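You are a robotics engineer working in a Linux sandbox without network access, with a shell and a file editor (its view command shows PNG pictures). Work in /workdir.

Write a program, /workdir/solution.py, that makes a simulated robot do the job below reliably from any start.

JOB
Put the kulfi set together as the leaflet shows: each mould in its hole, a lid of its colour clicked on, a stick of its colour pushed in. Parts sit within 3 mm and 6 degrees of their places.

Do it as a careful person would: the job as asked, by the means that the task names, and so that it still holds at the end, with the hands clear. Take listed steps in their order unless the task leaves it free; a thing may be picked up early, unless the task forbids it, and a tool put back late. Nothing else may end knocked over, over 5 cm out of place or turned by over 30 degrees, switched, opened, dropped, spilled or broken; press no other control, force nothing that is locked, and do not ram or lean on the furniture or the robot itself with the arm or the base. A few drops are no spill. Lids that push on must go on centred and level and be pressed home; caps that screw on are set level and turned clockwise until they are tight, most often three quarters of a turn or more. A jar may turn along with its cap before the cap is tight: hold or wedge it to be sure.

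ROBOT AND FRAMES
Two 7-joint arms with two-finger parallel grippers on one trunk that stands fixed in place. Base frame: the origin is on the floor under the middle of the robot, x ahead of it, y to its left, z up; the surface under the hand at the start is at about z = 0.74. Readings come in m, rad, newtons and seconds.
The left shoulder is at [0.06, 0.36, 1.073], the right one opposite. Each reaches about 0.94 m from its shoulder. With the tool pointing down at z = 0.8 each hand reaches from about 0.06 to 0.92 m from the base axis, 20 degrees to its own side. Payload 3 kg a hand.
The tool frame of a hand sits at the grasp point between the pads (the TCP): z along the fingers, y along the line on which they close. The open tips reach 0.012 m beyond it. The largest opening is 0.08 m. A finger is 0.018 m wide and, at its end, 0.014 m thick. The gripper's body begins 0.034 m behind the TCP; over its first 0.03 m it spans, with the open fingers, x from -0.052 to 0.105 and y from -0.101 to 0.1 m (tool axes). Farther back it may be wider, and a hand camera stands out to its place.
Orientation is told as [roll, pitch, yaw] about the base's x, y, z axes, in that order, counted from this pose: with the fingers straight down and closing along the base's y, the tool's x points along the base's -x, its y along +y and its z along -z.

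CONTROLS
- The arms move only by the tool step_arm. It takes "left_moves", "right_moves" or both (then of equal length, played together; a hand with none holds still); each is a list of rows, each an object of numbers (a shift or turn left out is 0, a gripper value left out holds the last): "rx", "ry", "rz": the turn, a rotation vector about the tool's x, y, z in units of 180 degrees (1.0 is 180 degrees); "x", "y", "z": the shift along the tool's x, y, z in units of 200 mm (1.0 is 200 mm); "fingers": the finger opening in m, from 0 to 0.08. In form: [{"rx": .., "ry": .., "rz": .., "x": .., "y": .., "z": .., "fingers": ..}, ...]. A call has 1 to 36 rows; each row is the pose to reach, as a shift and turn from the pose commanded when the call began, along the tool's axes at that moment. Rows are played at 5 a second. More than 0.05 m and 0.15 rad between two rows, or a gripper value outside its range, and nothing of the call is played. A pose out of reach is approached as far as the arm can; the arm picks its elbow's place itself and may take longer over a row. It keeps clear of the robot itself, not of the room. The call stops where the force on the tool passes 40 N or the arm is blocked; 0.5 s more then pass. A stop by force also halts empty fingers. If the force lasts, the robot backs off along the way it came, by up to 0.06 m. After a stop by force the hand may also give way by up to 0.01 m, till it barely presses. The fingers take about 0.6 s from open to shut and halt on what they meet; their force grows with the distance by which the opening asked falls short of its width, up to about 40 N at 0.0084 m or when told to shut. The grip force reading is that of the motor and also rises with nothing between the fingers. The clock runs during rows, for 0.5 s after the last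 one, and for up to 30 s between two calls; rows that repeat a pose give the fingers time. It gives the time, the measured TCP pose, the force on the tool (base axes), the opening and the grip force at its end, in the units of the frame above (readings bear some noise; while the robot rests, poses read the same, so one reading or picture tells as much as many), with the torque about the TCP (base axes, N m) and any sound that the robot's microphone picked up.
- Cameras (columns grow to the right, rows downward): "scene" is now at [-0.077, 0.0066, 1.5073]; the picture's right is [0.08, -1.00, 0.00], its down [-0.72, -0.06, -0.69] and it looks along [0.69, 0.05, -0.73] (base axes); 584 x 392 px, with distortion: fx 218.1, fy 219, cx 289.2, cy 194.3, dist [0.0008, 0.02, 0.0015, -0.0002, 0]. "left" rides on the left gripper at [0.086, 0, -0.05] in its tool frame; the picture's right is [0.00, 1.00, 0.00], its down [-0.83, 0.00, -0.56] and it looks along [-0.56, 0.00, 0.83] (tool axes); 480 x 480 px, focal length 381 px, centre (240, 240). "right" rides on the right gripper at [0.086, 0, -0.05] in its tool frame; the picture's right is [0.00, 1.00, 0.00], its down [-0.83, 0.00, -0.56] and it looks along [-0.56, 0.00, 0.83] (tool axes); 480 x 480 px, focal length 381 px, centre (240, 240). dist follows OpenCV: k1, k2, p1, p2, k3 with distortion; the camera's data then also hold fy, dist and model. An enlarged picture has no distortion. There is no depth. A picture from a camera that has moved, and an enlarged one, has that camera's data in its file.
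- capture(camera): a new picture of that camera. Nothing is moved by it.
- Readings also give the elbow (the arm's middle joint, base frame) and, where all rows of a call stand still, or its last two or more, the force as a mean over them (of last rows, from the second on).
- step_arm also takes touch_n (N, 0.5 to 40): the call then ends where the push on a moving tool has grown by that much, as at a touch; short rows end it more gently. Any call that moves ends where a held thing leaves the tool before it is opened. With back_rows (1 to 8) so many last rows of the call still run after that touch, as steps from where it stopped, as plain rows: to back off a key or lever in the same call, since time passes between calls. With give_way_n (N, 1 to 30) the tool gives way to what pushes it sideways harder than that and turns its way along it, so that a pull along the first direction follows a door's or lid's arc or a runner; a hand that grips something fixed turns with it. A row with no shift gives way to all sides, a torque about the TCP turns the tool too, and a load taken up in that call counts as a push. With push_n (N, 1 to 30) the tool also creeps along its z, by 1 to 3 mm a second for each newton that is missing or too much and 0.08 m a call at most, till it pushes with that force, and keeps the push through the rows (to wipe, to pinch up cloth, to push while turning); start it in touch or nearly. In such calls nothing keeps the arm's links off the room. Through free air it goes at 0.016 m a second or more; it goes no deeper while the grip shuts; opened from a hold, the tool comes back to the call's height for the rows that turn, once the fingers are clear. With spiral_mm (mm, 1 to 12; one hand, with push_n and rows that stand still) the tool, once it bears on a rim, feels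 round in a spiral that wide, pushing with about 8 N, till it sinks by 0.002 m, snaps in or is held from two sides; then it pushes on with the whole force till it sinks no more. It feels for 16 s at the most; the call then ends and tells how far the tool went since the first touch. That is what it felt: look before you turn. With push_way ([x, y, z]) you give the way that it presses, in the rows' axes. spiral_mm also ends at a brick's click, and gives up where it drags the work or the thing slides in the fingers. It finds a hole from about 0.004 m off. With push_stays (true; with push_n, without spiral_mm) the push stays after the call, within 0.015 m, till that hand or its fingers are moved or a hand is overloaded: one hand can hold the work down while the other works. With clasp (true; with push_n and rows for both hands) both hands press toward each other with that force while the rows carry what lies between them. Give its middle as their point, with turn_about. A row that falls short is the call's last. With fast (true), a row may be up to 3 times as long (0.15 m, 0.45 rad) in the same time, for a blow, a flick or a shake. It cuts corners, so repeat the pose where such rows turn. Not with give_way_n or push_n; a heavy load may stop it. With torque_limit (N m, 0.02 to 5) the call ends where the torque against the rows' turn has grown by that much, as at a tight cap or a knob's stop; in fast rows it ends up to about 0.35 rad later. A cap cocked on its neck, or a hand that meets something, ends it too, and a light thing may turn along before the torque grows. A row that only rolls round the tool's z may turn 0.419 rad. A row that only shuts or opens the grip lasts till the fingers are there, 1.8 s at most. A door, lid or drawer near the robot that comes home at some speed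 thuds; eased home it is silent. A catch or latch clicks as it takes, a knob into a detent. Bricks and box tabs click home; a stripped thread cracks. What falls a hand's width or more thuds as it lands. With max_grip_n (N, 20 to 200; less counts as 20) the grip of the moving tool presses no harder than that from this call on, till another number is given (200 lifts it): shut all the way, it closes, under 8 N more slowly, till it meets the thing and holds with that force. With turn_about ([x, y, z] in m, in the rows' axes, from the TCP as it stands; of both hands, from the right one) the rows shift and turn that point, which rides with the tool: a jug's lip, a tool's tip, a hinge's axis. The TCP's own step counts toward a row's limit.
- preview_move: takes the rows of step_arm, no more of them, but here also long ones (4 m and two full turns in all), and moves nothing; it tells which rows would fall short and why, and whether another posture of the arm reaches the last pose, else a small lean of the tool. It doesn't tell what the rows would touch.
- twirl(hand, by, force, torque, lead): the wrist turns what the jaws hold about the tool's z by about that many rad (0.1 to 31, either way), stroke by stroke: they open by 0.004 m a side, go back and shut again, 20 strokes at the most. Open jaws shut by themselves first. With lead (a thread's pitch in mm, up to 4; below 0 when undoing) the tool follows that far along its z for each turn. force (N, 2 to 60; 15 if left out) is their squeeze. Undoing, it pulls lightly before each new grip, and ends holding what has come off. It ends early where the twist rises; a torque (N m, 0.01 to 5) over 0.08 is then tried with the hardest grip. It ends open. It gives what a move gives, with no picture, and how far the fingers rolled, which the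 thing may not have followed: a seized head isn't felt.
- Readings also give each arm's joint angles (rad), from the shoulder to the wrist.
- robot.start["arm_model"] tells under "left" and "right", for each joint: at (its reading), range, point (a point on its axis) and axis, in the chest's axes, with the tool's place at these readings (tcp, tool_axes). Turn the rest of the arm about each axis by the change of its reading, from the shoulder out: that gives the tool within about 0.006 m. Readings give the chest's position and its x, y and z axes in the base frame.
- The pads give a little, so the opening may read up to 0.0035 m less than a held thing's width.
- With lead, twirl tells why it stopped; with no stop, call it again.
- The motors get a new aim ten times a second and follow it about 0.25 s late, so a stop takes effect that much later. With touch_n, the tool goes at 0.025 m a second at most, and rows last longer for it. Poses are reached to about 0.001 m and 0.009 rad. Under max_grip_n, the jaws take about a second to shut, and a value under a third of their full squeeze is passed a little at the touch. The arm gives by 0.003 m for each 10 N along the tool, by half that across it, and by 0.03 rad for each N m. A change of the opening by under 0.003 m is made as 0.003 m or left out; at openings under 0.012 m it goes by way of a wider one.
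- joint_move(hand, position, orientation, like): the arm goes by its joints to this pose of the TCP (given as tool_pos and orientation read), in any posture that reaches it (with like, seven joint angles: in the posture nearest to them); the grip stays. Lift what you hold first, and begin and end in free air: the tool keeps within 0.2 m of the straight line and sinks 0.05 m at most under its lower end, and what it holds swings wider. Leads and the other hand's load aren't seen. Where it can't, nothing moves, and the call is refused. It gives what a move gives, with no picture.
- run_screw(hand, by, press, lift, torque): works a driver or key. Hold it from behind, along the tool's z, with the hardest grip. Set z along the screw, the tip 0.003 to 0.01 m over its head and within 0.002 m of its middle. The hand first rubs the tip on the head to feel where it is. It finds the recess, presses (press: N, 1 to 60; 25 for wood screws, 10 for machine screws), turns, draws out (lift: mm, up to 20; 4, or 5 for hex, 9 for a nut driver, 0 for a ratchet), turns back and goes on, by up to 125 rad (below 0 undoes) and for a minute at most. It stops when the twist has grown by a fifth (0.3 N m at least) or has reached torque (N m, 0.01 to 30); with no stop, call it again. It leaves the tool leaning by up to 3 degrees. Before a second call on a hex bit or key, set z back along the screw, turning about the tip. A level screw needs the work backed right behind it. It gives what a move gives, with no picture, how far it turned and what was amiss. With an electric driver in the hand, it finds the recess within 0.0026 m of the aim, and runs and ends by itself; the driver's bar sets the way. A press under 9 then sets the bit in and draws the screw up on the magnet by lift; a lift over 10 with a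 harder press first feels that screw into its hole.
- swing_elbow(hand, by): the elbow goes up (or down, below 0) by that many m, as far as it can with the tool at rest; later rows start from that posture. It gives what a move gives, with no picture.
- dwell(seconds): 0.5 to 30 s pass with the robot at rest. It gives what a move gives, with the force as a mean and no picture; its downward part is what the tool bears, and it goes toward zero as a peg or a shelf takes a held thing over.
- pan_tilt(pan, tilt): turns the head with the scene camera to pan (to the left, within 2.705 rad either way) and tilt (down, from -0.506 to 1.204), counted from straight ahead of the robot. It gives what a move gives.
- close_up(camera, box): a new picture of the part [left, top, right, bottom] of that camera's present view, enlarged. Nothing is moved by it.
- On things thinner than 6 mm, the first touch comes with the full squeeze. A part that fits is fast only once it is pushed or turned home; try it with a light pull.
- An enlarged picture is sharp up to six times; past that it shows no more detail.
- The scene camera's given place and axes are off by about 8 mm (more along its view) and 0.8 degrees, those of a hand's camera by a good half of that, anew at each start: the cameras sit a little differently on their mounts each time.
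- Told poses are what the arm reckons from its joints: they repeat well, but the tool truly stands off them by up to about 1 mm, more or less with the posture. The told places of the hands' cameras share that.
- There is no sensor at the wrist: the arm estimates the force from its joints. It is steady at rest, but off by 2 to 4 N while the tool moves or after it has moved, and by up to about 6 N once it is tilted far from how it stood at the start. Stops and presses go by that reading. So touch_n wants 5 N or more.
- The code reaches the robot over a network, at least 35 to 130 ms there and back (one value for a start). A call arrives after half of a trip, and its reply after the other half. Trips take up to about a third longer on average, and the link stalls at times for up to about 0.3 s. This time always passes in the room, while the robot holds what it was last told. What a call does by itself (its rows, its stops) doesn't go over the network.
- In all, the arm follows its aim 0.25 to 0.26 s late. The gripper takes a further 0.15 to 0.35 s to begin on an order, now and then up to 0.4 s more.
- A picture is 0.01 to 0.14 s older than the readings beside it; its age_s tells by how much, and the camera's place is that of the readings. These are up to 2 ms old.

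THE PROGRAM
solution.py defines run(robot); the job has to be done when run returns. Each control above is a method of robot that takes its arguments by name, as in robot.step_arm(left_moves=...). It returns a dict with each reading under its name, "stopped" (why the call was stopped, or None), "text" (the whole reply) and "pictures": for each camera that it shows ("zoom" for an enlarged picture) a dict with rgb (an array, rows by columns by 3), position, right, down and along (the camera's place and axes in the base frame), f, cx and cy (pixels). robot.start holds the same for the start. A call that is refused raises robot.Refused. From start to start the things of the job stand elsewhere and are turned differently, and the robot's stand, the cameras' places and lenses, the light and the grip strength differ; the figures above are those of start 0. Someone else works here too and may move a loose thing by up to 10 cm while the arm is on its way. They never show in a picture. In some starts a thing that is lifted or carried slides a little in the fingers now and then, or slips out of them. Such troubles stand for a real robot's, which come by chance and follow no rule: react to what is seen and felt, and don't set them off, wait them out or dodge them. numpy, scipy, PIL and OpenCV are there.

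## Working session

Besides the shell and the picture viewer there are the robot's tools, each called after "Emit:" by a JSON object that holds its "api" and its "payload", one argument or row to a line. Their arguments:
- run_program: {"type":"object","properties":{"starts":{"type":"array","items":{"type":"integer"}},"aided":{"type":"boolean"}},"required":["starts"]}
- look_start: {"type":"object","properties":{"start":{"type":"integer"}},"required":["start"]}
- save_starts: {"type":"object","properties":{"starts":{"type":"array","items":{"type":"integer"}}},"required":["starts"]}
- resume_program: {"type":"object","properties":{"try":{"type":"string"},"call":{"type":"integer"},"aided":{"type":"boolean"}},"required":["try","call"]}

Start 0 reads:
clock: 0.0
left_tool_pos: [0.5035, 0.3296, 1.0091]
left_orientation: [0.0, 0.0, 0.0]
left_contact_force: [0.0, 0.0, 0.0]
left_ft_torque: [0.0, 0.0, 0.0]
left_finger_gap: 0.08
left_finger_force: 0.2
left_joint angles: [-0.01, -0.229, 0.077, 2.496, 0.023, 0.874, 0.051]
left_elbow: [0.069, 0.354, 1.3989]
right_tool_pos: [0.4809, -0.0646, 1.0439]
right_orientation: [0.0, 0.002, -0.002]
right_contact_force: [0.0, 0.0, 0.0]
right_ft_torque: [0.0, 0.0, 0.0]
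right_finger_gap: 0.08
right_finger_force: 0.1
right_joint angles: [0.52, -0.068, 0.091, 2.224, 0.009, 0.988, 0.607]
right_elbow: [0.1091, -0.324, 1.394]
chest position: [-0.0001, -0.0, 1.0731]
chest axes: [[1.0, 0.0, 0.0], [0.0, 1.0, 0.0], [0.0, 0.0, 1.0]]
head pan, tilt: [0.077, 0.812]
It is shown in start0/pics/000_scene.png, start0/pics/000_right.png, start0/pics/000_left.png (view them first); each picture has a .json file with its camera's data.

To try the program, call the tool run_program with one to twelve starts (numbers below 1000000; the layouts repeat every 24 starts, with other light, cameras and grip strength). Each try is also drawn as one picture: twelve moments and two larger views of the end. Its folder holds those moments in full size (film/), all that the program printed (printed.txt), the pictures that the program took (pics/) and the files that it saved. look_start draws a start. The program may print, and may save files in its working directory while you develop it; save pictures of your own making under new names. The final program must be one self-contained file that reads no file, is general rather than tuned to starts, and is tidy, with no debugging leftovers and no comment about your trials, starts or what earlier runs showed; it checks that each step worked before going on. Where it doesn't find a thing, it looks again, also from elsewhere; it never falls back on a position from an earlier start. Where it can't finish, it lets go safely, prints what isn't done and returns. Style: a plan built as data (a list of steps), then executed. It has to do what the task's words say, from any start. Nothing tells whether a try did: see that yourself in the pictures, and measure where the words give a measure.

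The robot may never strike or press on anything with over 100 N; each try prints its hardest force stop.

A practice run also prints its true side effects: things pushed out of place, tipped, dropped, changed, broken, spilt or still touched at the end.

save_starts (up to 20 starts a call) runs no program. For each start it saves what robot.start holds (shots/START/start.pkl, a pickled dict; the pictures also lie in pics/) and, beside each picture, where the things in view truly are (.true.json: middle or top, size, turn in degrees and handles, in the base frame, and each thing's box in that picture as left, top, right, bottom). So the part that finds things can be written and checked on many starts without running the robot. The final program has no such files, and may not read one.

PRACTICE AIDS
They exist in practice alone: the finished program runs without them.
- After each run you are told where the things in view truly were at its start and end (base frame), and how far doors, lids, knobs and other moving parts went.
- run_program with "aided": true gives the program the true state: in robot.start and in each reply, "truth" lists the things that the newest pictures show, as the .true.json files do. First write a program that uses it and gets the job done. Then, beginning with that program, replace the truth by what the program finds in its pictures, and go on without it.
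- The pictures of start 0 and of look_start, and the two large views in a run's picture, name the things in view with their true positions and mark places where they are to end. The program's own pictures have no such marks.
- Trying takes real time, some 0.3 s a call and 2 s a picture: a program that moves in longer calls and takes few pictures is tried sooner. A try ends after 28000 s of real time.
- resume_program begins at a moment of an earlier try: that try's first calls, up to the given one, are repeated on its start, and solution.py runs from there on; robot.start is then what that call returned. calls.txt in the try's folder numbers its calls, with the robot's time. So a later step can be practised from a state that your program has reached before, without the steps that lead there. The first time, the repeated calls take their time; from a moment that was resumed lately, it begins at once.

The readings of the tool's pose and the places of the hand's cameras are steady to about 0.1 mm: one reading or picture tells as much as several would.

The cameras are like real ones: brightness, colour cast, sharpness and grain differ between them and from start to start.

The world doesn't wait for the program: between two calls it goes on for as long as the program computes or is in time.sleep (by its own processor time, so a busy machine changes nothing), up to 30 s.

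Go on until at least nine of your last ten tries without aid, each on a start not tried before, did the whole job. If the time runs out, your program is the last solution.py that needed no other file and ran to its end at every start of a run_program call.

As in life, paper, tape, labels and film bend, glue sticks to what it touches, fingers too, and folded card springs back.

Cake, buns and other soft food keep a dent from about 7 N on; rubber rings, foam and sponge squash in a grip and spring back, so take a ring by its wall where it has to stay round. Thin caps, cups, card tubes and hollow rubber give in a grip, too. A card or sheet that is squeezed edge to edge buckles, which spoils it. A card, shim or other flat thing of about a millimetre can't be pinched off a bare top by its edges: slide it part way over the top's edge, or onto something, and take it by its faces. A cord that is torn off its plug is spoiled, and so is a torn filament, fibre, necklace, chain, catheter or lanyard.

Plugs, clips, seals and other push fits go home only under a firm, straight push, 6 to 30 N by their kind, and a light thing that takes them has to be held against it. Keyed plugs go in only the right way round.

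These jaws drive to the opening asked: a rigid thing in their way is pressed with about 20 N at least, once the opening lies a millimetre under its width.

```bash
cd /workdir; ls -laR . | head -50; cat start0/pics/*.json; nproc; free -g; python3 -c "import cv2, scipy, numpy; print(cv2.__version__, scipy.__version__, numpy.__version__)"
```

```text
.:
total 16
drwxr-xr-x  4 agent agent 4096 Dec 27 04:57 .
drwxr-xr-x 22 root  root  4096 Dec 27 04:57 ..
drwxr-xr-x  2 agent agent 4096 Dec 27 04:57 pics
drwxr-xr-x  3 agent agent 4096 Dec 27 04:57 start0

./pics:
total 8
drwxr-xr-x 2 agent agent 4096 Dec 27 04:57 .
drwxr-xr-x 4 agent agent 4096 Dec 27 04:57 ..

./start0:
total 12
drwxr-xr-x 3 agent agent 4096 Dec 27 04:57 .
drwxr-xr-x 4 agent agent 4096 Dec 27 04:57 ..
drwxr-xr-x 2 agent agent 4096 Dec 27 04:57 pics

./start0/pics:
total 872
drwxr-xr-x 2 agent agent   4096 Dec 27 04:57 .
drwxr-xr-x 3 agent agent   4096 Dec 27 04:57 ..
-rw-r--r-- 1 agent agent    194 Jan  1  1970 000_left.json
-rw-r--r-- 1 agent agent 296329 Jan  1  1970 000_left.png
-rw-r--r-- 1 agent agent    197 Jan  1  1970 000_right.json
-rw-r--r-- 1 agent agent 270938 Jan  1  1970 000_right.png
-rw-r--r-- 1 agent agent    273 Jan  1  1970 000_scene.json
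-rw-r--r-- 1 agent agent 299003 Jan  1  1970 000_scene.png
{"position": [0.4165, 0.33, 1.0592], "right": [0.0001, 1.0, -0.0003], "down": [0.8269, 0.0001, 0.5623], "along": [0.5623, -0.0004, -0.8269], "f": 381.4, "cx": 240.0, "cy": 240.0, "age_s": 0.027}{"position": [0.3943, -0.0652, 1.0948], "right": [0.001, 1.0, -0.0003], "down": [0.8276, -0.0007, 0.5612], "along": [0.5612, -0.0008, -0.8276], "f": 381.4, "cx": 240.0, "cy": 240.0, "age_s": 0.031}{"position": [-0.077, 0.0066, 1.5073], "right": [0.0765, -0.9971, 0.0], "down": [-0.7234, -0.0555, -0.6882], "along": [0.6861, 0.0526, -0.7256], "f": 218.1, "cx": 289.2, "cy": 194.3, "fy": 219.0, "dist": [0.0008, 0.02, 0.0015, -0.0002, 0], "model": "radial", "age_s": 0.02}2
               total        used        free      shared  buff/cache   available
Mem:               3           0           3           0           0           3
Swap:              0           0           0
4.12.0 1.16.1 2.3.5
```

View /workdir/start0/pics/000_scene.png

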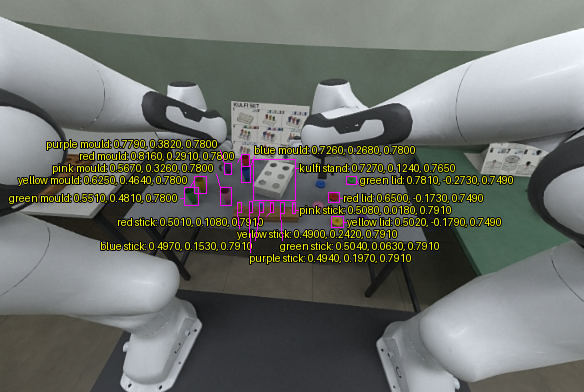

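View /workdir/start0/pics/000_right.png

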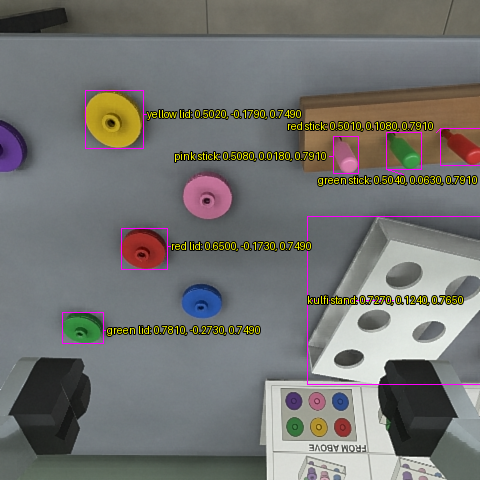

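View /workdir/start0/pics/000_left.png

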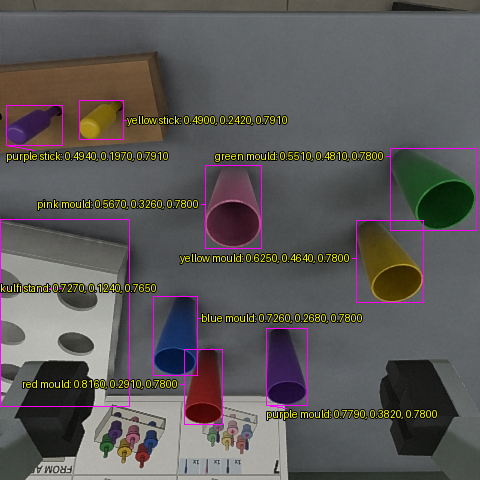

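Emit:
{"api": "save_starts", "payload": {
  "starts": [0,1,2,3,4,5,6,7,8,9,10,11]
}}

```text
shots/0: start.pkl, pics/000_scene.true.json, pics/000_right.true.json, pics/000_left.true.json
shots/1: start.pkl, pics/000_scene.true.json, pics/000_right.true.json, pics/000_left.true.json
shots/2: start.pkl, pics/000_scene.true.json, pics/000_right.true.json, pics/000_left.true.json
shots/3: start.pkl, pics/000_scene.true.json, pics/000_right.true.json, pics/000_left.true.json
shots/4: start.pkl, pics/000_scene.true.json, pics/000_right.true.json, pics/000_left.true.json
shots/5: start.pkl, pics/000_scene.true.json, pics/000_right.true.json, pics/000_left.true.json
shots/6: start.pkl, pics/000_scene.true.json, pics/000_right.true.json, pics/000_left.true.json
shots/7: start.pkl, pics/000_scene.true.json, pics/000_right.true.json, pics/000_left.true.json
shots/8: start.pkl, pics/000_scene.true.json, pics/000_right.true.json, pics/000_left.true.json
shots/9: start.pkl, pics/000_scene.true.json, pics/000_right.true.json, pics/000_left.true.json
shots/10: start.pkl, pics/000_scene.true.json, pics/000_right.true.json, pics/000_left.true.json
shots/11: start.pkl, pics/000_scene.true.json, pics/000_right.true.json, pics/000_left.true.json
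```

Emit:
{"api": "look_start", "payload": {
  "start": 1
}}

```text
clock: 0.0
left_tool_pos: [0.603, 0.2677, 1.0147]
left_orientation: [0.0, 0.0, 0.0]
left_contact_force: [0.0, 0.0, 0.0]
left_ft_torque: [0.0, 0.0, 0.0]
left_finger_gap: 0.0799
left_finger_force: 0.2
left_joint angles: [0.096, 0.07, 0.075, 2.133, -0.007, 0.939, 0.175]
left_elbow: [0.163, 0.344, 1.3822]
right_tool_pos: [0.5917, -0.2515, 1.0741]
right_orientation: [0.0, 0.0, -0.002]
right_contact_force: [0.0, 0.0, 0.0]
right_ft_torque: [0.0, 0.0, 0.0]
right_finger_gap: 0.0799
right_finger_force: 0.1
right_joint angles: [0.117, -0.017, 0.084, 2.08, 0.002, 1.077, 0.201]
right_elbow: [0.136, -0.3439, 1.39]
chest position: [-0.0, 0.0, 1.0731]
chest axes: [[1.0, 0.0004, 0.0], [-0.0004, 1.0, 0.0], [0.0, 0.0, 1.0]]
head pan, tilt: [-0.031, 0.773]
pictures: runs/002_start1/pics/000_scene.png, runs/002_start1/pics/000_right.png, runs/002_start1/pics/000_left.png
```

```bash
cd /workdir; ls shots/0 shots/0/pics; for c in scene right left; do echo $c; cat shots/0/pics/000_$c.true.json; echo; done; python3 -c "
import pickle
d=pickle.load(open('shots/0/start.pkl','rb'))
for k,v in d.items():
    if k=='pictures':
        for c,p in v.items(): print(c,{a:(b if a!='rgb' else b.shape) for a,b in p.items()})
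    else: print(k,':',v)
"
```

```text
shots/0:
pics
start.pkl

shots/0/pics:
000_left.json
000_left.png
000_left.true.json
000_right.json
000_right.png
000_right.true.json
000_scene.json
000_scene.png
000_scene.true.json
scene
{"time_s": 0.0, "things": [{"name": "kulfi stand", "centre": [0.727, 0.124, 0.765], "size": [0.216, 0.14, 0.05], "yaw": 165.0, "tilt": 0, "foot_top_z": [0.74, 0.79], "box": [253, 159, 295, 200]}, {"name": "red mould", "centre": [0.816, 0.291, 0.78], "size": [0.042, 0.042, 0.08], "yaw": -116.0, "tilt": 0, "foot_top_z": [0.74, 0.82], "box": [241, 154, 249, 166]}, {"name": "red stick", "centre": [0.501, 0.108, 0.791], "size": [0.013, 0.013, 0.092], "yaw": -86.0, "tilt": 2, "foot_top_z": [0.745, 0.837], "box": [270, 202, 273, 212]}, {"name": "yellow mould", "centre": [0.625, 0.464, 0.78], "size": [0.042, 0.042, 0.08], "yaw": -18.0, "tilt": 0, "foot_top_z": [0.74, 0.82], "box": [194, 176, 206, 193]}, {"name": "yellow stick", "centre": [0.49, 0.242, 0.791], "size": [0.013, 0.013, 0.092], "yaw": -86.0, "tilt": 2, "foot_top_z": [0.745, 0.837], "box": [237, 202, 241, 212]}, {"name": "green mould", "centre": [0.551, 0.481, 0.78], "size": [0.042, 0.042, 0.08], "yaw": -22.0, "tilt": 0, "foot_top_z": [0.74, 0.82], "box": [184, 187, 198, 205]}, {"name": "green stick", "centre": [0.504, 0.063, 0.791], "size": [0.013, 0.013, 0.092], "yaw": -86.0, "tilt": 2, "foot_top_z": [0.745, 0.837], "box": [280, 202, 284, 213]}, {"name": "blue mould", "centre": [0.726, 0.268, 0.78], "size": [0.042, 0.042, 0.08], "yaw": 44.0, "tilt": 0, "foot_top_z": [0.74, 0.82], "box": [241, 166, 250, 182]}, {"name": "blue stick", "centre": [0.497, 0.153, 0.791], "size": [0.013, 0.013, 0.092], "yaw": -86.0, "tilt": 2, "foot_top_z": [0.745, 0.837], "box": [259, 202, 263, 212]}, {"name": "pink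 mould", "centre": [0.567, 0.326, 0.78], "size": [0.042, 0.042, 0.08], "yaw": 30.0, "tilt": 0, "foot_top_z": [0.74, 0.82], "box": [220, 187, 231, 205]}, {"name": "pink stick", "centre": [0.508, 0.018, 0.791], "size": [0.013, 0.013, 0.092], "yaw": -86.0, "tilt": 2, "foot_top_z": [0.745, 0.837], "box": [292, 202, 295, 213]}, {"name": "purple mould", "centre": [0.779, 0.382, 0.78], "size": [0.042, 0.042, 0.08], "yaw": -51.0, "tilt": 0, "foot_top_z": [0.74, 0.82], "box": [224, 163, 231, 174]}, {"name": "purple stick", "centre": [0.494, 0.197, 0.791], "size": [0.013, 0.013, 0.092], "yaw": -86.0, "tilt": 2, "foot_top_z": [0.745, 0.837], "box": [249, 201, 252, 212]}, {"name": "red lid", "centre": [0.65, -0.173, 0.749], "size": [0.05, 0.05, 0.018], "yaw": -175.0, "tilt": 0, "foot_top_z": [0.74, 0.758], "box": [328, 192, 339, 202]}, {"name": "yellow lid", "centre": [0.502, -0.179, 0.749], "size": [0.05, 0.05, 0.018], "yaw": -103.0, "tilt": 0, "foot_top_z": [0.74, 0.758], "box": [331, 216, 343, 227]}, {"name": "green lid", "centre": [0.781, -0.273, 0.749], "size": [0.05, 0.05, 0.018], "yaw": 92.0, "tilt": 0, "foot_top_z": [0.74, 0.758], "box": [346, 176, 356, 184]}]}
right
{"time_s": 0.0, "things": [{"name": "kulfi stand", "centre": [0.727, 0.124, 0.765], "size": [0.216, 0.14, 0.05], "yaw": 165.0, "tilt": 0, "foot_top_z": [0.74, 0.79], "box": [307, 216, 480, 384]}, {"name": "red mould", "centre": [0.816, 0.291, 0.78], "size": [0.042, 0.042, 0.08], "yaw": -116.0, "tilt": 0, "foot_top_z": [0.74, 0.82]}, {"name": "red stick", "centre": [0.501, 0.108, 0.791], "size": [0.013, 0.013, 0.092], "yaw": -86.0, "tilt": 2, "foot_top_z": [0.745, 0.837], "box": [440, 128, 480, 165]}, {"name": "yellow mould", "centre": [0.625, 0.464, 0.78], "size": [0.042, 0.042, 0.08], "yaw": -18.0, "tilt": 0, "foot_top_z":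 [0.74, 0.82]}, {"name": "yellow stick", "centre": [0.49, 0.242, 0.791], "size": [0.013, 0.013, 0.092], "yaw": -86.0, "tilt": 2, "foot_top_z": [0.745, 0.837]}, {"name": "green mould", "centre": [0.551, 0.481, 0.78], "size": [0.042, 0.042, 0.08], "yaw": -22.0, "tilt": 0, "foot_top_z": [0.74, 0.82]}, {"name": "green stick", "centre": [0.504, 0.063, 0.791], "size": [0.013, 0.013, 0.092], "yaw": -86.0, "tilt": 2, "foot_top_z": [0.745, 0.837], "box": [386, 132, 421, 169]}, {"name": "blue mould", "centre": [0.726, 0.268, 0.78], "size": [0.042, 0.042, 0.08], "yaw": 44.0, "tilt": 0, "foot_top_z": [0.74, 0.82]}, {"name": "blue stick", "centre": [0.497, 0.153, 0.791], "size": [0.013, 0.013, 0.092], "yaw": -86.0, "tilt": 2, "foot_top_z": [0.745, 0.837]}, {"name": "pink mould", "centre": [0.567, 0.326, 0.78], "size": [0.042, 0.042, 0.08], "yaw": 30.0, "tilt": 0, "foot_top_z": [0.74, 0.82]}, {"name": "pink stick", "centre": [0.508, 0.018, 0.791], "size": [0.013, 0.013, 0.092], "yaw": -86.0, "tilt": 2, "foot_top_z": [0.745, 0.837], "box": [333, 136, 358, 173]}, {"name": "purple mould", "centre": [0.779, 0.382, 0.78], "size": [0.042, 0.042, 0.08], "yaw": -51.0, "tilt": 0, "foot_top_z": [0.74, 0.82]}, {"name": "purple stick", "centre": [0.494, 0.197, 0.791], "size": [0.013, 0.013, 0.092], "yaw": -86.0, "tilt": 2, "foot_top_z": [0.745, 0.837]}, {"name": "red lid", "centre": [0.65, -0.173, 0.749], "size": [0.05, 0.05, 0.018], "yaw": -175.0, "tilt": 0, "foot_top_z": [0.74, 0.758], "box": [121, 228, 167, 269]}, {"name": "yellow lid", "centre": [0.502, -0.179, 0.749], "size": [0.05, 0.05, 0.018], "yaw": -103.0, "tilt": 0, "foot_top_z": [0.74, 0.758], "box": [85, 90, 143, 148]}, {"name": "green lid", "centre": [0.781, -0.273, 0.749], "size": [0.05, 0.05, 0.018], "yaw": 92.0, "tilt": 0, "foot_top_z":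 [0.74, 0.758], "box": [62, 312, 103, 343]}]}
left
{"time_s": 0.0, "things": [{"name": "kulfi stand", "centre": [0.727, 0.124, 0.765], "size": [0.216, 0.14, 0.05], "yaw": 165.0, "tilt": 0, "foot_top_z": [0.74, 0.79], "box": [0, 219, 129, 406]}, {"name": "red mould", "centre": [0.816, 0.291, 0.78], "size": [0.042, 0.042, 0.08], "yaw": -116.0, "tilt": 0, "foot_top_z": [0.74, 0.82], "box": [184, 349, 222, 424]}, {"name": "red stick", "centre": [0.501, 0.108, 0.791], "size": [0.013, 0.013, 0.092], "yaw": -86.0, "tilt": 2, "foot_top_z": [0.745, 0.837]}, {"name": "yellow mould", "centre": [0.625, 0.464, 0.78], "size": [0.042, 0.042, 0.08], "yaw": -18.0, "tilt": 0, "foot_top_z": [0.74, 0.82], "box": [356, 220, 423, 302]}, {"name": "yellow stick", "centre": [0.49, 0.242, 0.791], "size": [0.013, 0.013, 0.092], "yaw": -86.0, "tilt": 2, "foot_top_z": [0.745, 0.837], "box": [79, 100, 123, 139]}, {"name": "green mould", "centre": [0.551, 0.481, 0.78], "size": [0.042, 0.042, 0.08], "yaw": -22.0, "tilt": 0, "foot_top_z": [0.74, 0.82], "box": [390, 148, 476, 230]}, {"name": "green stick", "centre": [0.504, 0.063, 0.791], "size": [0.013, 0.013, 0.092], "yaw": -86.0, "tilt": 2, "foot_top_z": [0.745, 0.837]}, {"name": "blue mould", "centre": [0.726, 0.268, 0.78], "size": [0.042, 0.042, 0.08], "yaw": 44.0, "tilt": 0, "foot_top_z": [0.74, 0.82], "box": [153, 296, 197, 375]}, {"name": "blue stick", "centre": [0.497, 0.153, 0.791], "size": [0.013, 0.013, 0.092], "yaw": -86.0, "tilt": 2, "foot_top_z": [0.745, 0.837]}, {"name": "pink mould", "centre": [0.567, 0.326, 0.78], "size": [0.042, 0.042, 0.08], "yaw": 30.0, "tilt": 0, "foot_top_z": [0.74, 0.82], "box": [205, 165, 261, 248]}, {"name": "pink stick", "centre": [0.508, 0.018, 0.791], "size": [0.013, 0.013, 0.092], "yaw": -86.0, "tilt": 2, "foot_top_z":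 [0.745, 0.837]}, {"name": "purple mould", "centre": [0.779, 0.382, 0.78], "size": [0.042, 0.042, 0.08], "yaw": -51.0, "tilt": 0, "foot_top_z": [0.74, 0.82], "box": [266, 328, 307, 405]}, {"name": "purple stick", "centre": [0.494, 0.197, 0.791], "size": [0.013, 0.013, 0.092], "yaw": -86.0, "tilt": 2, "foot_top_z": [0.745, 0.837], "box": [6, 105, 62, 145]}, {"name": "red lid", "centre": [0.65, -0.173, 0.749], "size": [0.05, 0.05, 0.018], "yaw": -175.0, "tilt": 0, "foot_top_z": [0.74, 0.758]}, {"name": "yellow lid", "centre": [0.502, -0.179, 0.749], "size": [0.05, 0.05, 0.018], "yaw": -103.0, "tilt": 0, "foot_top_z": [0.74, 0.758]}, {"name": "green lid", "centre": [0.781, -0.273, 0.749], "size": [0.05, 0.05, 0.018], "yaw": 92.0, "tilt": 0, "foot_top_z": [0.74, 0.758]}]}
stopped : None
text : clock: 0.0
left_tool_pos: [0.5035, 0.3296, 1.0091]
left_orientation: [0.0, 0.0, 0.0]
left_contact_force: [0.0, 0.0, 0.0]
left_ft_torque: [0.0, 0.0, 0.0]
left_finger_gap: 0.08
left_finger_force: 0.2
left_joint angles: [-0.01, -0.229, 0.077, 2.496, 0.023, 0.874, 0.051]
left_elbow: [0.069, 0.354, 1.3989]
right_tool_pos: [0.4809, -0.0646, 1.0439]
right_orientation: [0.0, 0.002, -0.002]
right_contact_force: [0.0, 0.0, 0.0]
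right_ft_torque: [0.0, 0.0, 0.0]
right_finger_gap: 0.08
right_finger_force: 0.1
right_joint angles: [0.52, -0.068, 0.091, 2.224, 0.009, 0.988, 0.607]
right_elbow: [0.1091, -0.324, 1.394]
chest position: [-0.0001, -0.0, 1.0731]
chest axes: [[1.0, 0.0, 0.0], [0.0, 1.0, 0.0], [0.0, 0.0, 1.0]]
head pan, tilt: [0.077, 0.812]
clock : 0.0
left_tool_pos : [0.5035, 0.3296, 1.0091]
left_orientation : [0.0, 0.0, 0.0]
left_contact_force : [0.0, 0.0, 0.0]
left_ft_torque : [0.0, 0.0, 0.0]
left_finger_gap : 0.08
left_finger_force : 0.2
left_joint angles : [-0.01, -0.229, 0.077, 2.496, 0.023, 0.874, 0.051]
left_elbow : [0.069, 0.354, 1.3989]
right_tool_pos : [0.4809, -0.0646, 1.0439]
right_orientation : [0.0, 0.002, -0.002]
right_contact_force : [0.0, 0.0, 0.0]
right_ft_torque : [0.0, 0.0, 0.0]
right_finger_gap : 0.08
right_finger_force : 0.1
right_joint angles : [0.52, -0.068, 0.091, 2.224, 0.009, 0.988, 0.607]
right_elbow : [0.1091, -0.324, 1.394]
chest position : [-0.0001, -0.0, 1.0731]
chest axes : [[1.0, 0.0, 0.0], [0.0, 1.0, 0.0], [0.0, 0.0, 1.0]]
head pan, tilt : [0.077, 0.812]
scene {'position': array([-0.077 ,  0.0066,  1.5073]), 'right': array([ 0.0765, -0.9971,  0.    ]), 'down': array([-0.7234, -0.0555, -0.6882]), 'along': array([ 0.6861,  0.0526, -0.7256]), 'f': 218.1, 'cx': 289.2, 'cy': 194.3, 'fy': 219.0, 'dist': array([ 0.0008,  0.02  ,  0.0015, -0.0002,  0.    ]), 'model': 'radial', 'age_s': 0.02, 'rgb': (392, 584, 3)}
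right {'position': array([ 0.3943, -0.0652,  1.0948]), 'right': array([ 1.e-03,  1.e+00, -3.e-04]), 'down': array([ 8.276e-01, -7.000e-04,  5.612e-01]), 'along': array([ 5.612e-01, -8.000e-04, -8.276e-01]), 'f': 381.4, 'cx': 240.0, 'cy': 240.0, 'age_s': 0.031, 'rgb': (480, 480, 3)}
left {'position': array([0.4165, 0.33  , 1.0592]), 'right': array([ 1.e-04,  1.e+00, -3.e-04]), 'down': array([8.269e-01, 1.000e-04, 5.623e-01]), 'along': array([ 5.623e-01, -4.000e-04, -8.269e-01]), 'f': 381.4, 'cx': 240.0, 'cy': 240.0, 'age_s': 0.027, 'rgb': (480, 480, 3)}
arm_model : {'left': {'at': [-0.00995, -0.22829, 0.07749, 2.4953, 0.02286, 0.87424, 0.05079], 'range': [[-2.86234, 2.86234], [-1.72788, 1.72788], [-2.86234, 2.86234], [0.10472, 3.03687], [-2.86234, 2.86234], [-0.57596, 3.12414], [-3.64774, 2.07694]], 'point': [[0.06, 0.36, 0.0], [0.06, 0.36, 0.0], [-0.0115, 0.3593, 0.3078], [0.0687, 0.3537, 0.3264], [0.4155, 0.3341, 0.1432], [0.4155, 0.3341, 0.1432], [0.5034, 0.3296, 0.0362]], 'axis': [[0.0, 0.0, -1.0], [-0.0099, 1.0, 0.0], [0.2263, 0.0022, -0.9741], [0.0655, 0.9977, 0.0175], [-0.7659, 0.039, 0.6418], [0.0509, 0.9987, 0.0], [0.0002, 0.0, 1.0]], 'slides': [False, False, False, False, False, False, False], 'tcp': [0.5034, 0.3296, -0.0638], 'tool_axes': [[-1.0, 0.0001, 0.0002], [0.0001, 1.0, 0.0], [-0.0002, 0.0, -1.0]]}, 'right': {'at': [0.51924, -0.06877, 0.09128, 2.2232, 0.0082, 0.98803, 0.6072], 'range': [[-2.86234, 2.86234], [-1.72788, 1.72788], [-2.86234, 2.86234], [0.10472, 3.03687], [-2.86234, 2.86234], [-0.57596, 3.12414], [-3.64774, 2.07694]], 'point': [[0.06, -0.36, 0.0], [0.06, -0.36, 0.0], [0.0412, -0.3708, 0.3153], [0.1086, -0.3236, 0.3209], [0.4089, -0.1146, 0.178], [0.4089, -0.1146, 0.178], [0.4811, -0.0645, 0.0709]], 'axis': [[0.0, 0.0, 1.0], [-0.4963, 0.8682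, 0.0], [-0.0596, -0.0341, 0.9976], [-0.5732, 0.8194, -0.0063], [0.6856, 0.4754, -0.5514], [-0.5695, 0.822, 0.0006], [-0.0013, -0.0001, -1.0]], 'slides': [False, False, False, False, False, False, False], 'tcp': [0.4809, -0.0645, -0.0291], 'tool_axes': [[-1.0, 0.0013, 0.0013], [0.0013, 1.0, -0.0001], [-0.0013, -0.0001, -1.0]]}}
```

Emit:
{"api": "save_starts", "payload": {
  "starts": [12,13,14,15,16,17,18,19,20,21,22,23]
}}

```text
shots/12: start.pkl, pics/000_scene.true.json, pics/000_right.true.json, pics/000_left.true.json
shots/13: start.pkl, pics/000_scene.true.json, pics/000_right.true.json, pics/000_left.true.json
shots/14: start.pkl, pics/000_scene.true.json, pics/000_right.true.json, pics/000_left.true.json
shots/15: start.pkl, pics/000_scene.true.json, pics/000_right.true.json, pics/000_left.true.json
shots/16: start.pkl, pics/000_scene.true.json, pics/000_right.true.json, pics/000_left.true.json
shots/17: start.pkl, pics/000_scene.true.json, pics/000_right.true.json, pics/000_left.true.json
shots/18: start.pkl, pics/000_scene.true.json, pics/000_right.true.json, pics/000_left.true.json
shots/19: start.pkl, pics/000_scene.true.json, pics/000_right.true.json, pics/000_left.true.json
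shots/20: start.pkl, pics/000_scene.true.json, pics/000_right.true.json, pics/000_left.true.json
shots/21: start.pkl, pics/000_scene.true.json, pics/000_right.true.json, pics/000_left.true.json
shots/22: start.pkl, pics/000_scene.true.json, pics/000_right.true.json, pics/000_left.true.json
shots/23: start.pkl, pics/000_scene.true.json, pics/000_right.true.json, pics/000_left.true.json
```

```bash
cd /workdir; mkdir -p dev; cat > dev/mont.py <<'E'
import pickle, numpy as np, cv2, json
for g in range(6):
    rows=[]
    for s in range(g*4,g*4+4):
        d=pickle.load(open(f'shots/{s}/start.pkl','rb'))
        p=d['pictures']
        sc=p['scene']['rgb']
        h,w=sc.shape[:2]
        c=cv2.resize(sc[h//2-100:h//2+60,w//2-140:w//2+140],(840,480),interpolation=cv2.INTER_CUBIC)
        row=np.hstack([c,p['left']['rgb'][::-1,::-1],p['right']['rgb'][::-1,::-1]]).copy()
        cv2.putText(row,str(s),(10,30),0,1,(255,255,0),2)
        rows.append(row)
    cv2.imwrite(f'dev/m{g}.png',np.vstack(rows)[...,::-1])
for s in range(24):
    t=json.load(open(f'shots/{s}/pics/000_scene.true.json'))
    d=pickle.load(open(f'shots/{s}/start.pkl','rb'))
    print(s, d['left_tool_pos'], d['right_tool_pos'], d['chest position'], d['head pan, tilt'], d['pictures']['scene']['rgb'].shape,d['pictures']['left']['f'],d['pictures']['right']['f'])
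    for x in t['things']:
        print('   ',x['name'],x['centre'],x['size'],x['yaw'],x['tilt'],x['foot_top_z'])
E
python3 dev/mont.py > dev/truth.txt; grep -E '^[0-9]|stand' dev/truth.txt; sed -n 18,60p dev/truth.txt
```

```text
0 [0.5035, 0.3296, 1.0091] [0.4809, -0.0646, 1.0439] [-0.0001, -0.0, 1.0731] [0.077, 0.812] (392, 584, 3) 381.4 381.4
    kulfi stand [0.727, 0.124, 0.765] [0.216, 0.14, 0.05] 165.0 0 [0.74, 0.79]
1 [0.603, 0.2677, 1.0147] [0.5917, -0.2515, 1.0741] [-0.0, 0.0, 1.0731] [-0.031, 0.773] (392, 584, 3) 381.4 381.4
    kulfi stand [0.806, 0.02, 0.765] [0.216, 0.14, 0.05] 165.0 0 [0.74, 0.79]
2 [0.5938, 0.3607, 1.0459] [0.6221, -0.1226, 1.036] [0.0001, -0.0, 1.0729] [0.333, 0.641] (392, 584, 3) 381.4 381.4
    kulfi stand [0.789, 0.126, 0.765] [0.216, 0.14, 0.05] 97.0 0 [0.74, 0.79]
3 [0.5862, 0.2898, 1.075] [0.6592, -0.2117, 1.0863] [0.0001, 0.0001, 1.0729] [0.031, 0.815] (392, 584, 3) 381.4 381.4
    kulfi stand [0.728, 0.043, 0.765] [0.216, 0.14, 0.05] -23.0 0 [0.74, 0.79]
4 [0.5916, 0.2871, 0.9946] [0.6438, -0.2024, 1.0786] [-0.0001, 0.0001, 1.0731] [-0.005, 0.829] (392, 584, 3) 381.4 381.4
    kulfi stand [0.705, 0.05, 0.765] [0.216, 0.14, 0.05] -90.0 0 [0.74, 0.79]
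5 [0.5893, 0.2597, 1.0728] [0.5544, -0.2488, 1.0674] [-0.0001, 0.0002, 1.0729] [0.003, 0.803] (392, 584, 3) 381.4 381.4
    kulfi stand [0.698, 0.034, 0.765] [0.216, 0.14, 0.05] -160.0 0 [0.74, 0.79]
6 [0.4525, 0.2644, 1.0152] [0.5568, -0.1655, 1.0736] [0.0001, -0.0002, 1.073] [0.037, 0.785] (392, 584, 3) 381.4 381.4
    kulfi stand [0.792, -0.05, 0.765] [0.216, 0.14, 0.05] 82.0 0 [0.74, 0.79]
7 [0.4838, 0.2755, 1.0068] [0.5243, -0.2105, 1.0136] [0.0001, 0.0002, 1.0729] [0.035, 0.819] (392, 584, 3) 381.4 381.4
    kulfi stand [0.732, 0.074, 0.765] [0.216, 0.14, 0.05] -125.0 0 [0.74, 0.79]
8 [0.5048, 0.3589, 1.0691] [0.5009, -0.1469, 1.0791] [-0.0001, -0.0001, 1.073] [0.098, 0.791] (392, 584, 3) 381.4 381.4
    kulfi stand [0.778, 0.086, 0.765] [0.216, 0.14, 0.05] 54.0 0 [0.74, 0.79]
9 [0.4692, 0.3095, 1.0413] [0.5589, -0.116, 1.0048] [0.0, -0.0, 1.0732] [0.183, 0.792] (392, 584, 3) 381.4 381.4
    kulfi stand [0.69, 0.075, 0.765] [0.216, 0.14, 0.05] 91.0 0 [0.74, 0.79]
10 [0.4976, 0.2894, 1.0362] [0.4061, -0.06, 1.0757] [0.0002, -0.0001, 1.073] [0.073, 0.82] (392, 584, 3) 381.4 381.4
    kulfi stand [0.726, 0.085, 0.765] [0.216, 0.14, 0.05] -11.0 0 [0.74, 0.79]
11 [0.5688, 0.2404, 1.0405] [0.6235, -0.2375, 1.0725] [-0.0, 0.0, 1.073] [-0.03, 0.761] (392, 584, 3) 381.4 381.4
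    kulfi stand [0.803, -0.051, 0.765] [0.216, 0.14, 0.05] 24.0 0 [0.74, 0.79]
12 [0.5274, 0.3435, 1.0476] [0.652, -0.2015, 1.0823] [0.0, 0.0001, 1.073] [0.127, 0.806] (392, 584, 3) 381.4 381.4
    kulfi stand [0.784, 0.089, 0.765] [0.216, 0.14, 0.05] -78.0 0 [0.74, 0.79]
13 [0.4685, 0.3027, 1.0151] [0.4864, -0.1661, 0.9932] [-0.0, 0.0001, 1.073] [0.044, 0.796] (392, 584, 3) 381.4 381.4
    kulfi stand [0.778, 0.214, 0.765] [0.216, 0.14, 0.05] 73.0 0 [0.74, 0.79]
14 [0.6281, 0.3069, 1.0473] [0.5009, -0.1415, 1.0186] [0.0001, -0.0001, 1.0731] [0.089, 0.82] (392, 584, 3) 381.4 381.4
    kulfi stand [0.705, 0.05, 0.765] [0.216, 0.14, 0.05] -90.0 0 [0.74, 0.79]
15 [0.5025, 0.318, 1.0017] [0.6239, -0.1798, 1.0079] [0.0001, -0.0002, 1.0732] [0.195, 0.805] (392, 584, 3) 381.4 381.4
    kulfi stand [0.761, 0.035, 0.765] [0.216, 0.14, 0.05] 175.0 0 [0.74, 0.79]
16 [0.5018, 0.3122, 1.0103] [0.5783, -0.1119, 1.0836] [-0.0, -0.0001, 1.0728] [0.129, 0.777] (392, 584, 3) 381.4 381.4
    kulfi stand [0.805, 0.171, 0.765] [0.216, 0.14, 0.05] -14.0 0 [0.74, 0.79]
17 [0.552, 0.2299, 1.0538] [0.5459, -0.2869, 1.0017] [0.0001, -0.0, 1.0731] [0.103, 0.838] (392, 584, 3) 381.4 381.4
    kulfi stand [0.773, 0.044, 0.765] [0.216, 0.14, 0.05] -117.0 0 [0.74, 0.79]
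18 [0.5665, 0.2906, 0.9986] [0.592, -0.1546, 1.0666] [0.0001, 0.0, 1.0731] [0.134, 0.831] (392, 584, 3) 381.4 381.4
    kulfi stand [0.721, 0.14, 0.765] [0.216, 0.14, 0.05] -95.0 0 [0.74, 0.79]
19 [0.4805, 0.2887, 1.0587] [0.5605, -0.1193, 0.9993] [-0.0001, 0.0002, 1.073] [-0.014, 0.827] (392, 584, 3) 381.4 381.4
    kulfi stand [0.727, 0.094, 0.765] [0.216, 0.14, 0.05] -115.0 0 [0.74, 0.79]
20 [0.4396, 0.2706, 1.046] [0.6218, -0.182, 1.014] [-0.0001, 0.0, 1.0729] [0.03, 0.822] (392, 584, 3) 381.4 381.4
    kulfi stand [0.742, 0.069, 0.765] [0.216, 0.14, 0.05] 160.0 0 [0.74, 0.79]
21 [0.5558, 0.3434, 0.9969] [0.4073, -0.0531, 1.0882] [0.0001, 0.0002, 1.0731] [0.161, 0.754] (392, 584, 3) 381.4 381.4
    kulfi stand [0.826, 0.119, 0.765] [0.216, 0.14, 0.05] -6.0 0 [0.74, 0.79]
22 [0.5969, 0.1011, 1.0963] [0.5894, -0.3316, 1.0245] [-0.0001, 0.0, 1.073] [-0.082, 0.81] (392, 584, 3) 381.4 381.4
    kulfi stand [0.752, -0.053, 0.765] [0.216, 0.14, 0.05] -148.0 0 [0.74, 0.79]
23 [0.5915, 0.1917, 1.0984] [0.5948, -0.259, 1.0834] [-0.0001, -0.0001, 1.0732] [0.003, 0.766] (392, 584, 3) 381.4 381.4
    kulfi stand [0.787, 0.004, 0.765] [0.216, 0.14, 0.05] 16.0 0 [0.74, 0.79]
1 [0.603, 0.2677, 1.0147] [0.5917, -0.2515, 1.0741] [-0.0, 0.0, 1.0731] [-0.031, 0.773] (392, 584, 3) 381.4 381.4
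    kulfi stand [0.806, 0.02, 0.765] [0.216, 0.14, 0.05] 165.0 0 [0.74, 0.79]
    red mould [0.67, 0.276, 0.78] [0.042, 0.042, 0.08] -94.0 0 [0.74, 0.82]
    red stick [0.575, -0.042, 0.791] [0.013, 0.013, 0.092] -98.0 2 [0.745, 0.837]
    yellow mould [0.649, 0.208, 0.78] [0.042, 0.042, 0.08] -179.0 0 [0.74, 0.82]
    yellow stick [0.595, 0.091, 0.791] [0.013, 0.013, 0.092] -98.0 2 [0.745, 0.837]
    green mould [0.765, 0.189, 0.78] [0.042, 0.042, 0.08] 177.0 0 [0.74, 0.82]
    green stick [0.569, -0.087, 0.791] [0.013, 0.013, 0.092] -98.0 2 [0.745, 0.837]
    blue mould [0.832, 0.336, 0.78] [0.042, 0.042, 0.08] -3.0 0 [0.74, 0.82]
    blue stick [0.582, 0.002, 0.791] [0.013, 0.013, 0.092] -98.0 2 [0.745, 0.837]
    pink mould [0.749, 0.368, 0.78] [0.042, 0.042, 0.08] 34.0 0 [0.74, 0.82]
    pink stick [0.563, -0.131, 0.791] [0.013, 0.013, 0.092] -98.0 2 [0.745, 0.837]
    purple mould [0.568, 0.277, 0.78] [0.042, 0.042, 0.08] -96.0 0 [0.74, 0.82]
    purple stick [0.588, 0.047, 0.791] [0.013, 0.013, 0.092] -98.0 2 [0.745, 0.837]
    red lid [0.897, -0.198, 0.749] [0.05, 0.05, 0.018] 156.0 0 [0.74, 0.758]
    yellow lid [0.928, -0.325, 0.749] [0.05, 0.05, 0.018] 140.0 0 [0.74, 0.758]
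    green lid [0.679, -0.141, 0.749] [0.05, 0.05, 0.018] -96.0 0 [0.74, 0.758]
2 [0.5938, 0.3607, 1.0459] [0.6221, -0.1226, 1.036] [0.0001, -0.0, 1.0729] [0.333, 0.641] (392, 584, 3) 381.4 381.4
    kulfi stand [0.789, 0.126, 0.765] [0.216, 0.14, 0.05] 97.0 0 [0.74, 0.79]
    red mould [0.663, 0.267, 0.78] [0.042, 0.042, 0.08] -75.0 0 [0.74, 0.82]
    red stick [0.549, 0.011, 0.791] [0.013, 0.013, 0.092] -90.0 2 [0.745, 0.837]
    yellow mould [0.615, 0.424, 0.78] [0.042, 0.042, 0.08] -17.0 0 [0.74, 0.82]
    yellow stick [0.549, 0.146, 0.791] [0.013, 0.013, 0.092] -90.0 2 [0.745, 0.837]
    green mould [0.616, 0.136, 0.78] [0.042, 0.042, 0.08] 178.0 0 [0.74, 0.82]
    green stick [0.549, -0.034, 0.791] [0.013, 0.013, 0.092] -90.0 2 [0.745, 0.837]
    blue mould [0.549, 0.293, 0.78] [0.042, 0.042, 0.08] -52.0 0 [0.74, 0.82]
    blue stick [0.549, 0.056, 0.791] [0.013, 0.013, 0.092] -90.0 2 [0.745, 0.837]
    pink mould [0.477, 0.078, 0.78] [0.042, 0.042, 0.08] -174.0 0 [0.74, 0.82]
    pink stick [0.549, -0.079, 0.791] [0.013, 0.013, 0.092] -90.0 2 [0.745, 0.837]
    purple mould [0.76, 0.3, 0.78] [0.042, 0.042, 0.08] 7.0 0 [0.74, 0.82]
    purple stick [0.549, 0.101, 0.791] [0.013, 0.013, 0.092] -90.0 2 [0.745, 0.837]
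    red lid [0.666, -0.163, 0.749] [0.05, 0.05, 0.018] -94.0 0 [0.74, 0.758]
    yellow lid [0.64, -0.237, 0.749] [0.05, 0.05, 0.018] -98.0 0 [0.74, 0.758]
    green lid [0.861, -0.396, 0.749] [0.05, 0.05, 0.018] 40.0 0 [0.74, 0.758]
3 [0.5862, 0.2898, 1.075] [0.6592, -0.2117, 1.0863] [0.0001, 0.0001, 1.0729] [0.031, 0.815] (392, 584, 3) 381.4 381.4
    kulfi stand [0.728, 0.043, 0.765] [0.216, 0.14, 0.05] -23.0 0 [0.74, 0.79]
    red mould [0.721, 0.248, 0.78] [0.042, 0.042, 0.08] -168.0 0 [0.74, 0.82]
    red stick [0.507, -0.035, 0.791] [0.013, 0.013, 0.092] -98.0 2 [0.745, 0.837]
    yellow mould [0.642, 0.313, 0.78] [0.042, 0.042, 0.08] -106.0 0 [0.74, 0.82]
    yellow stick [0.525, 0.099, 0.791] [0.013, 0.013, 0.092] -98.0 2 [0.745, 0.837]
    green mould [0.847, 0.2, 0.78] [0.042, 0.042, 0.08] -176.0 0 [0.74, 0.82]
    green stick [0.501, -0.08, 0.791] [0.013, 0.013, 0.092] -98.0 2 [0.745, 0.837]
    blue mould [0.657, 0.449, 0.78] [0.042, 0.042, 0.08] -99.0 0 [0.74, 0.82]
```

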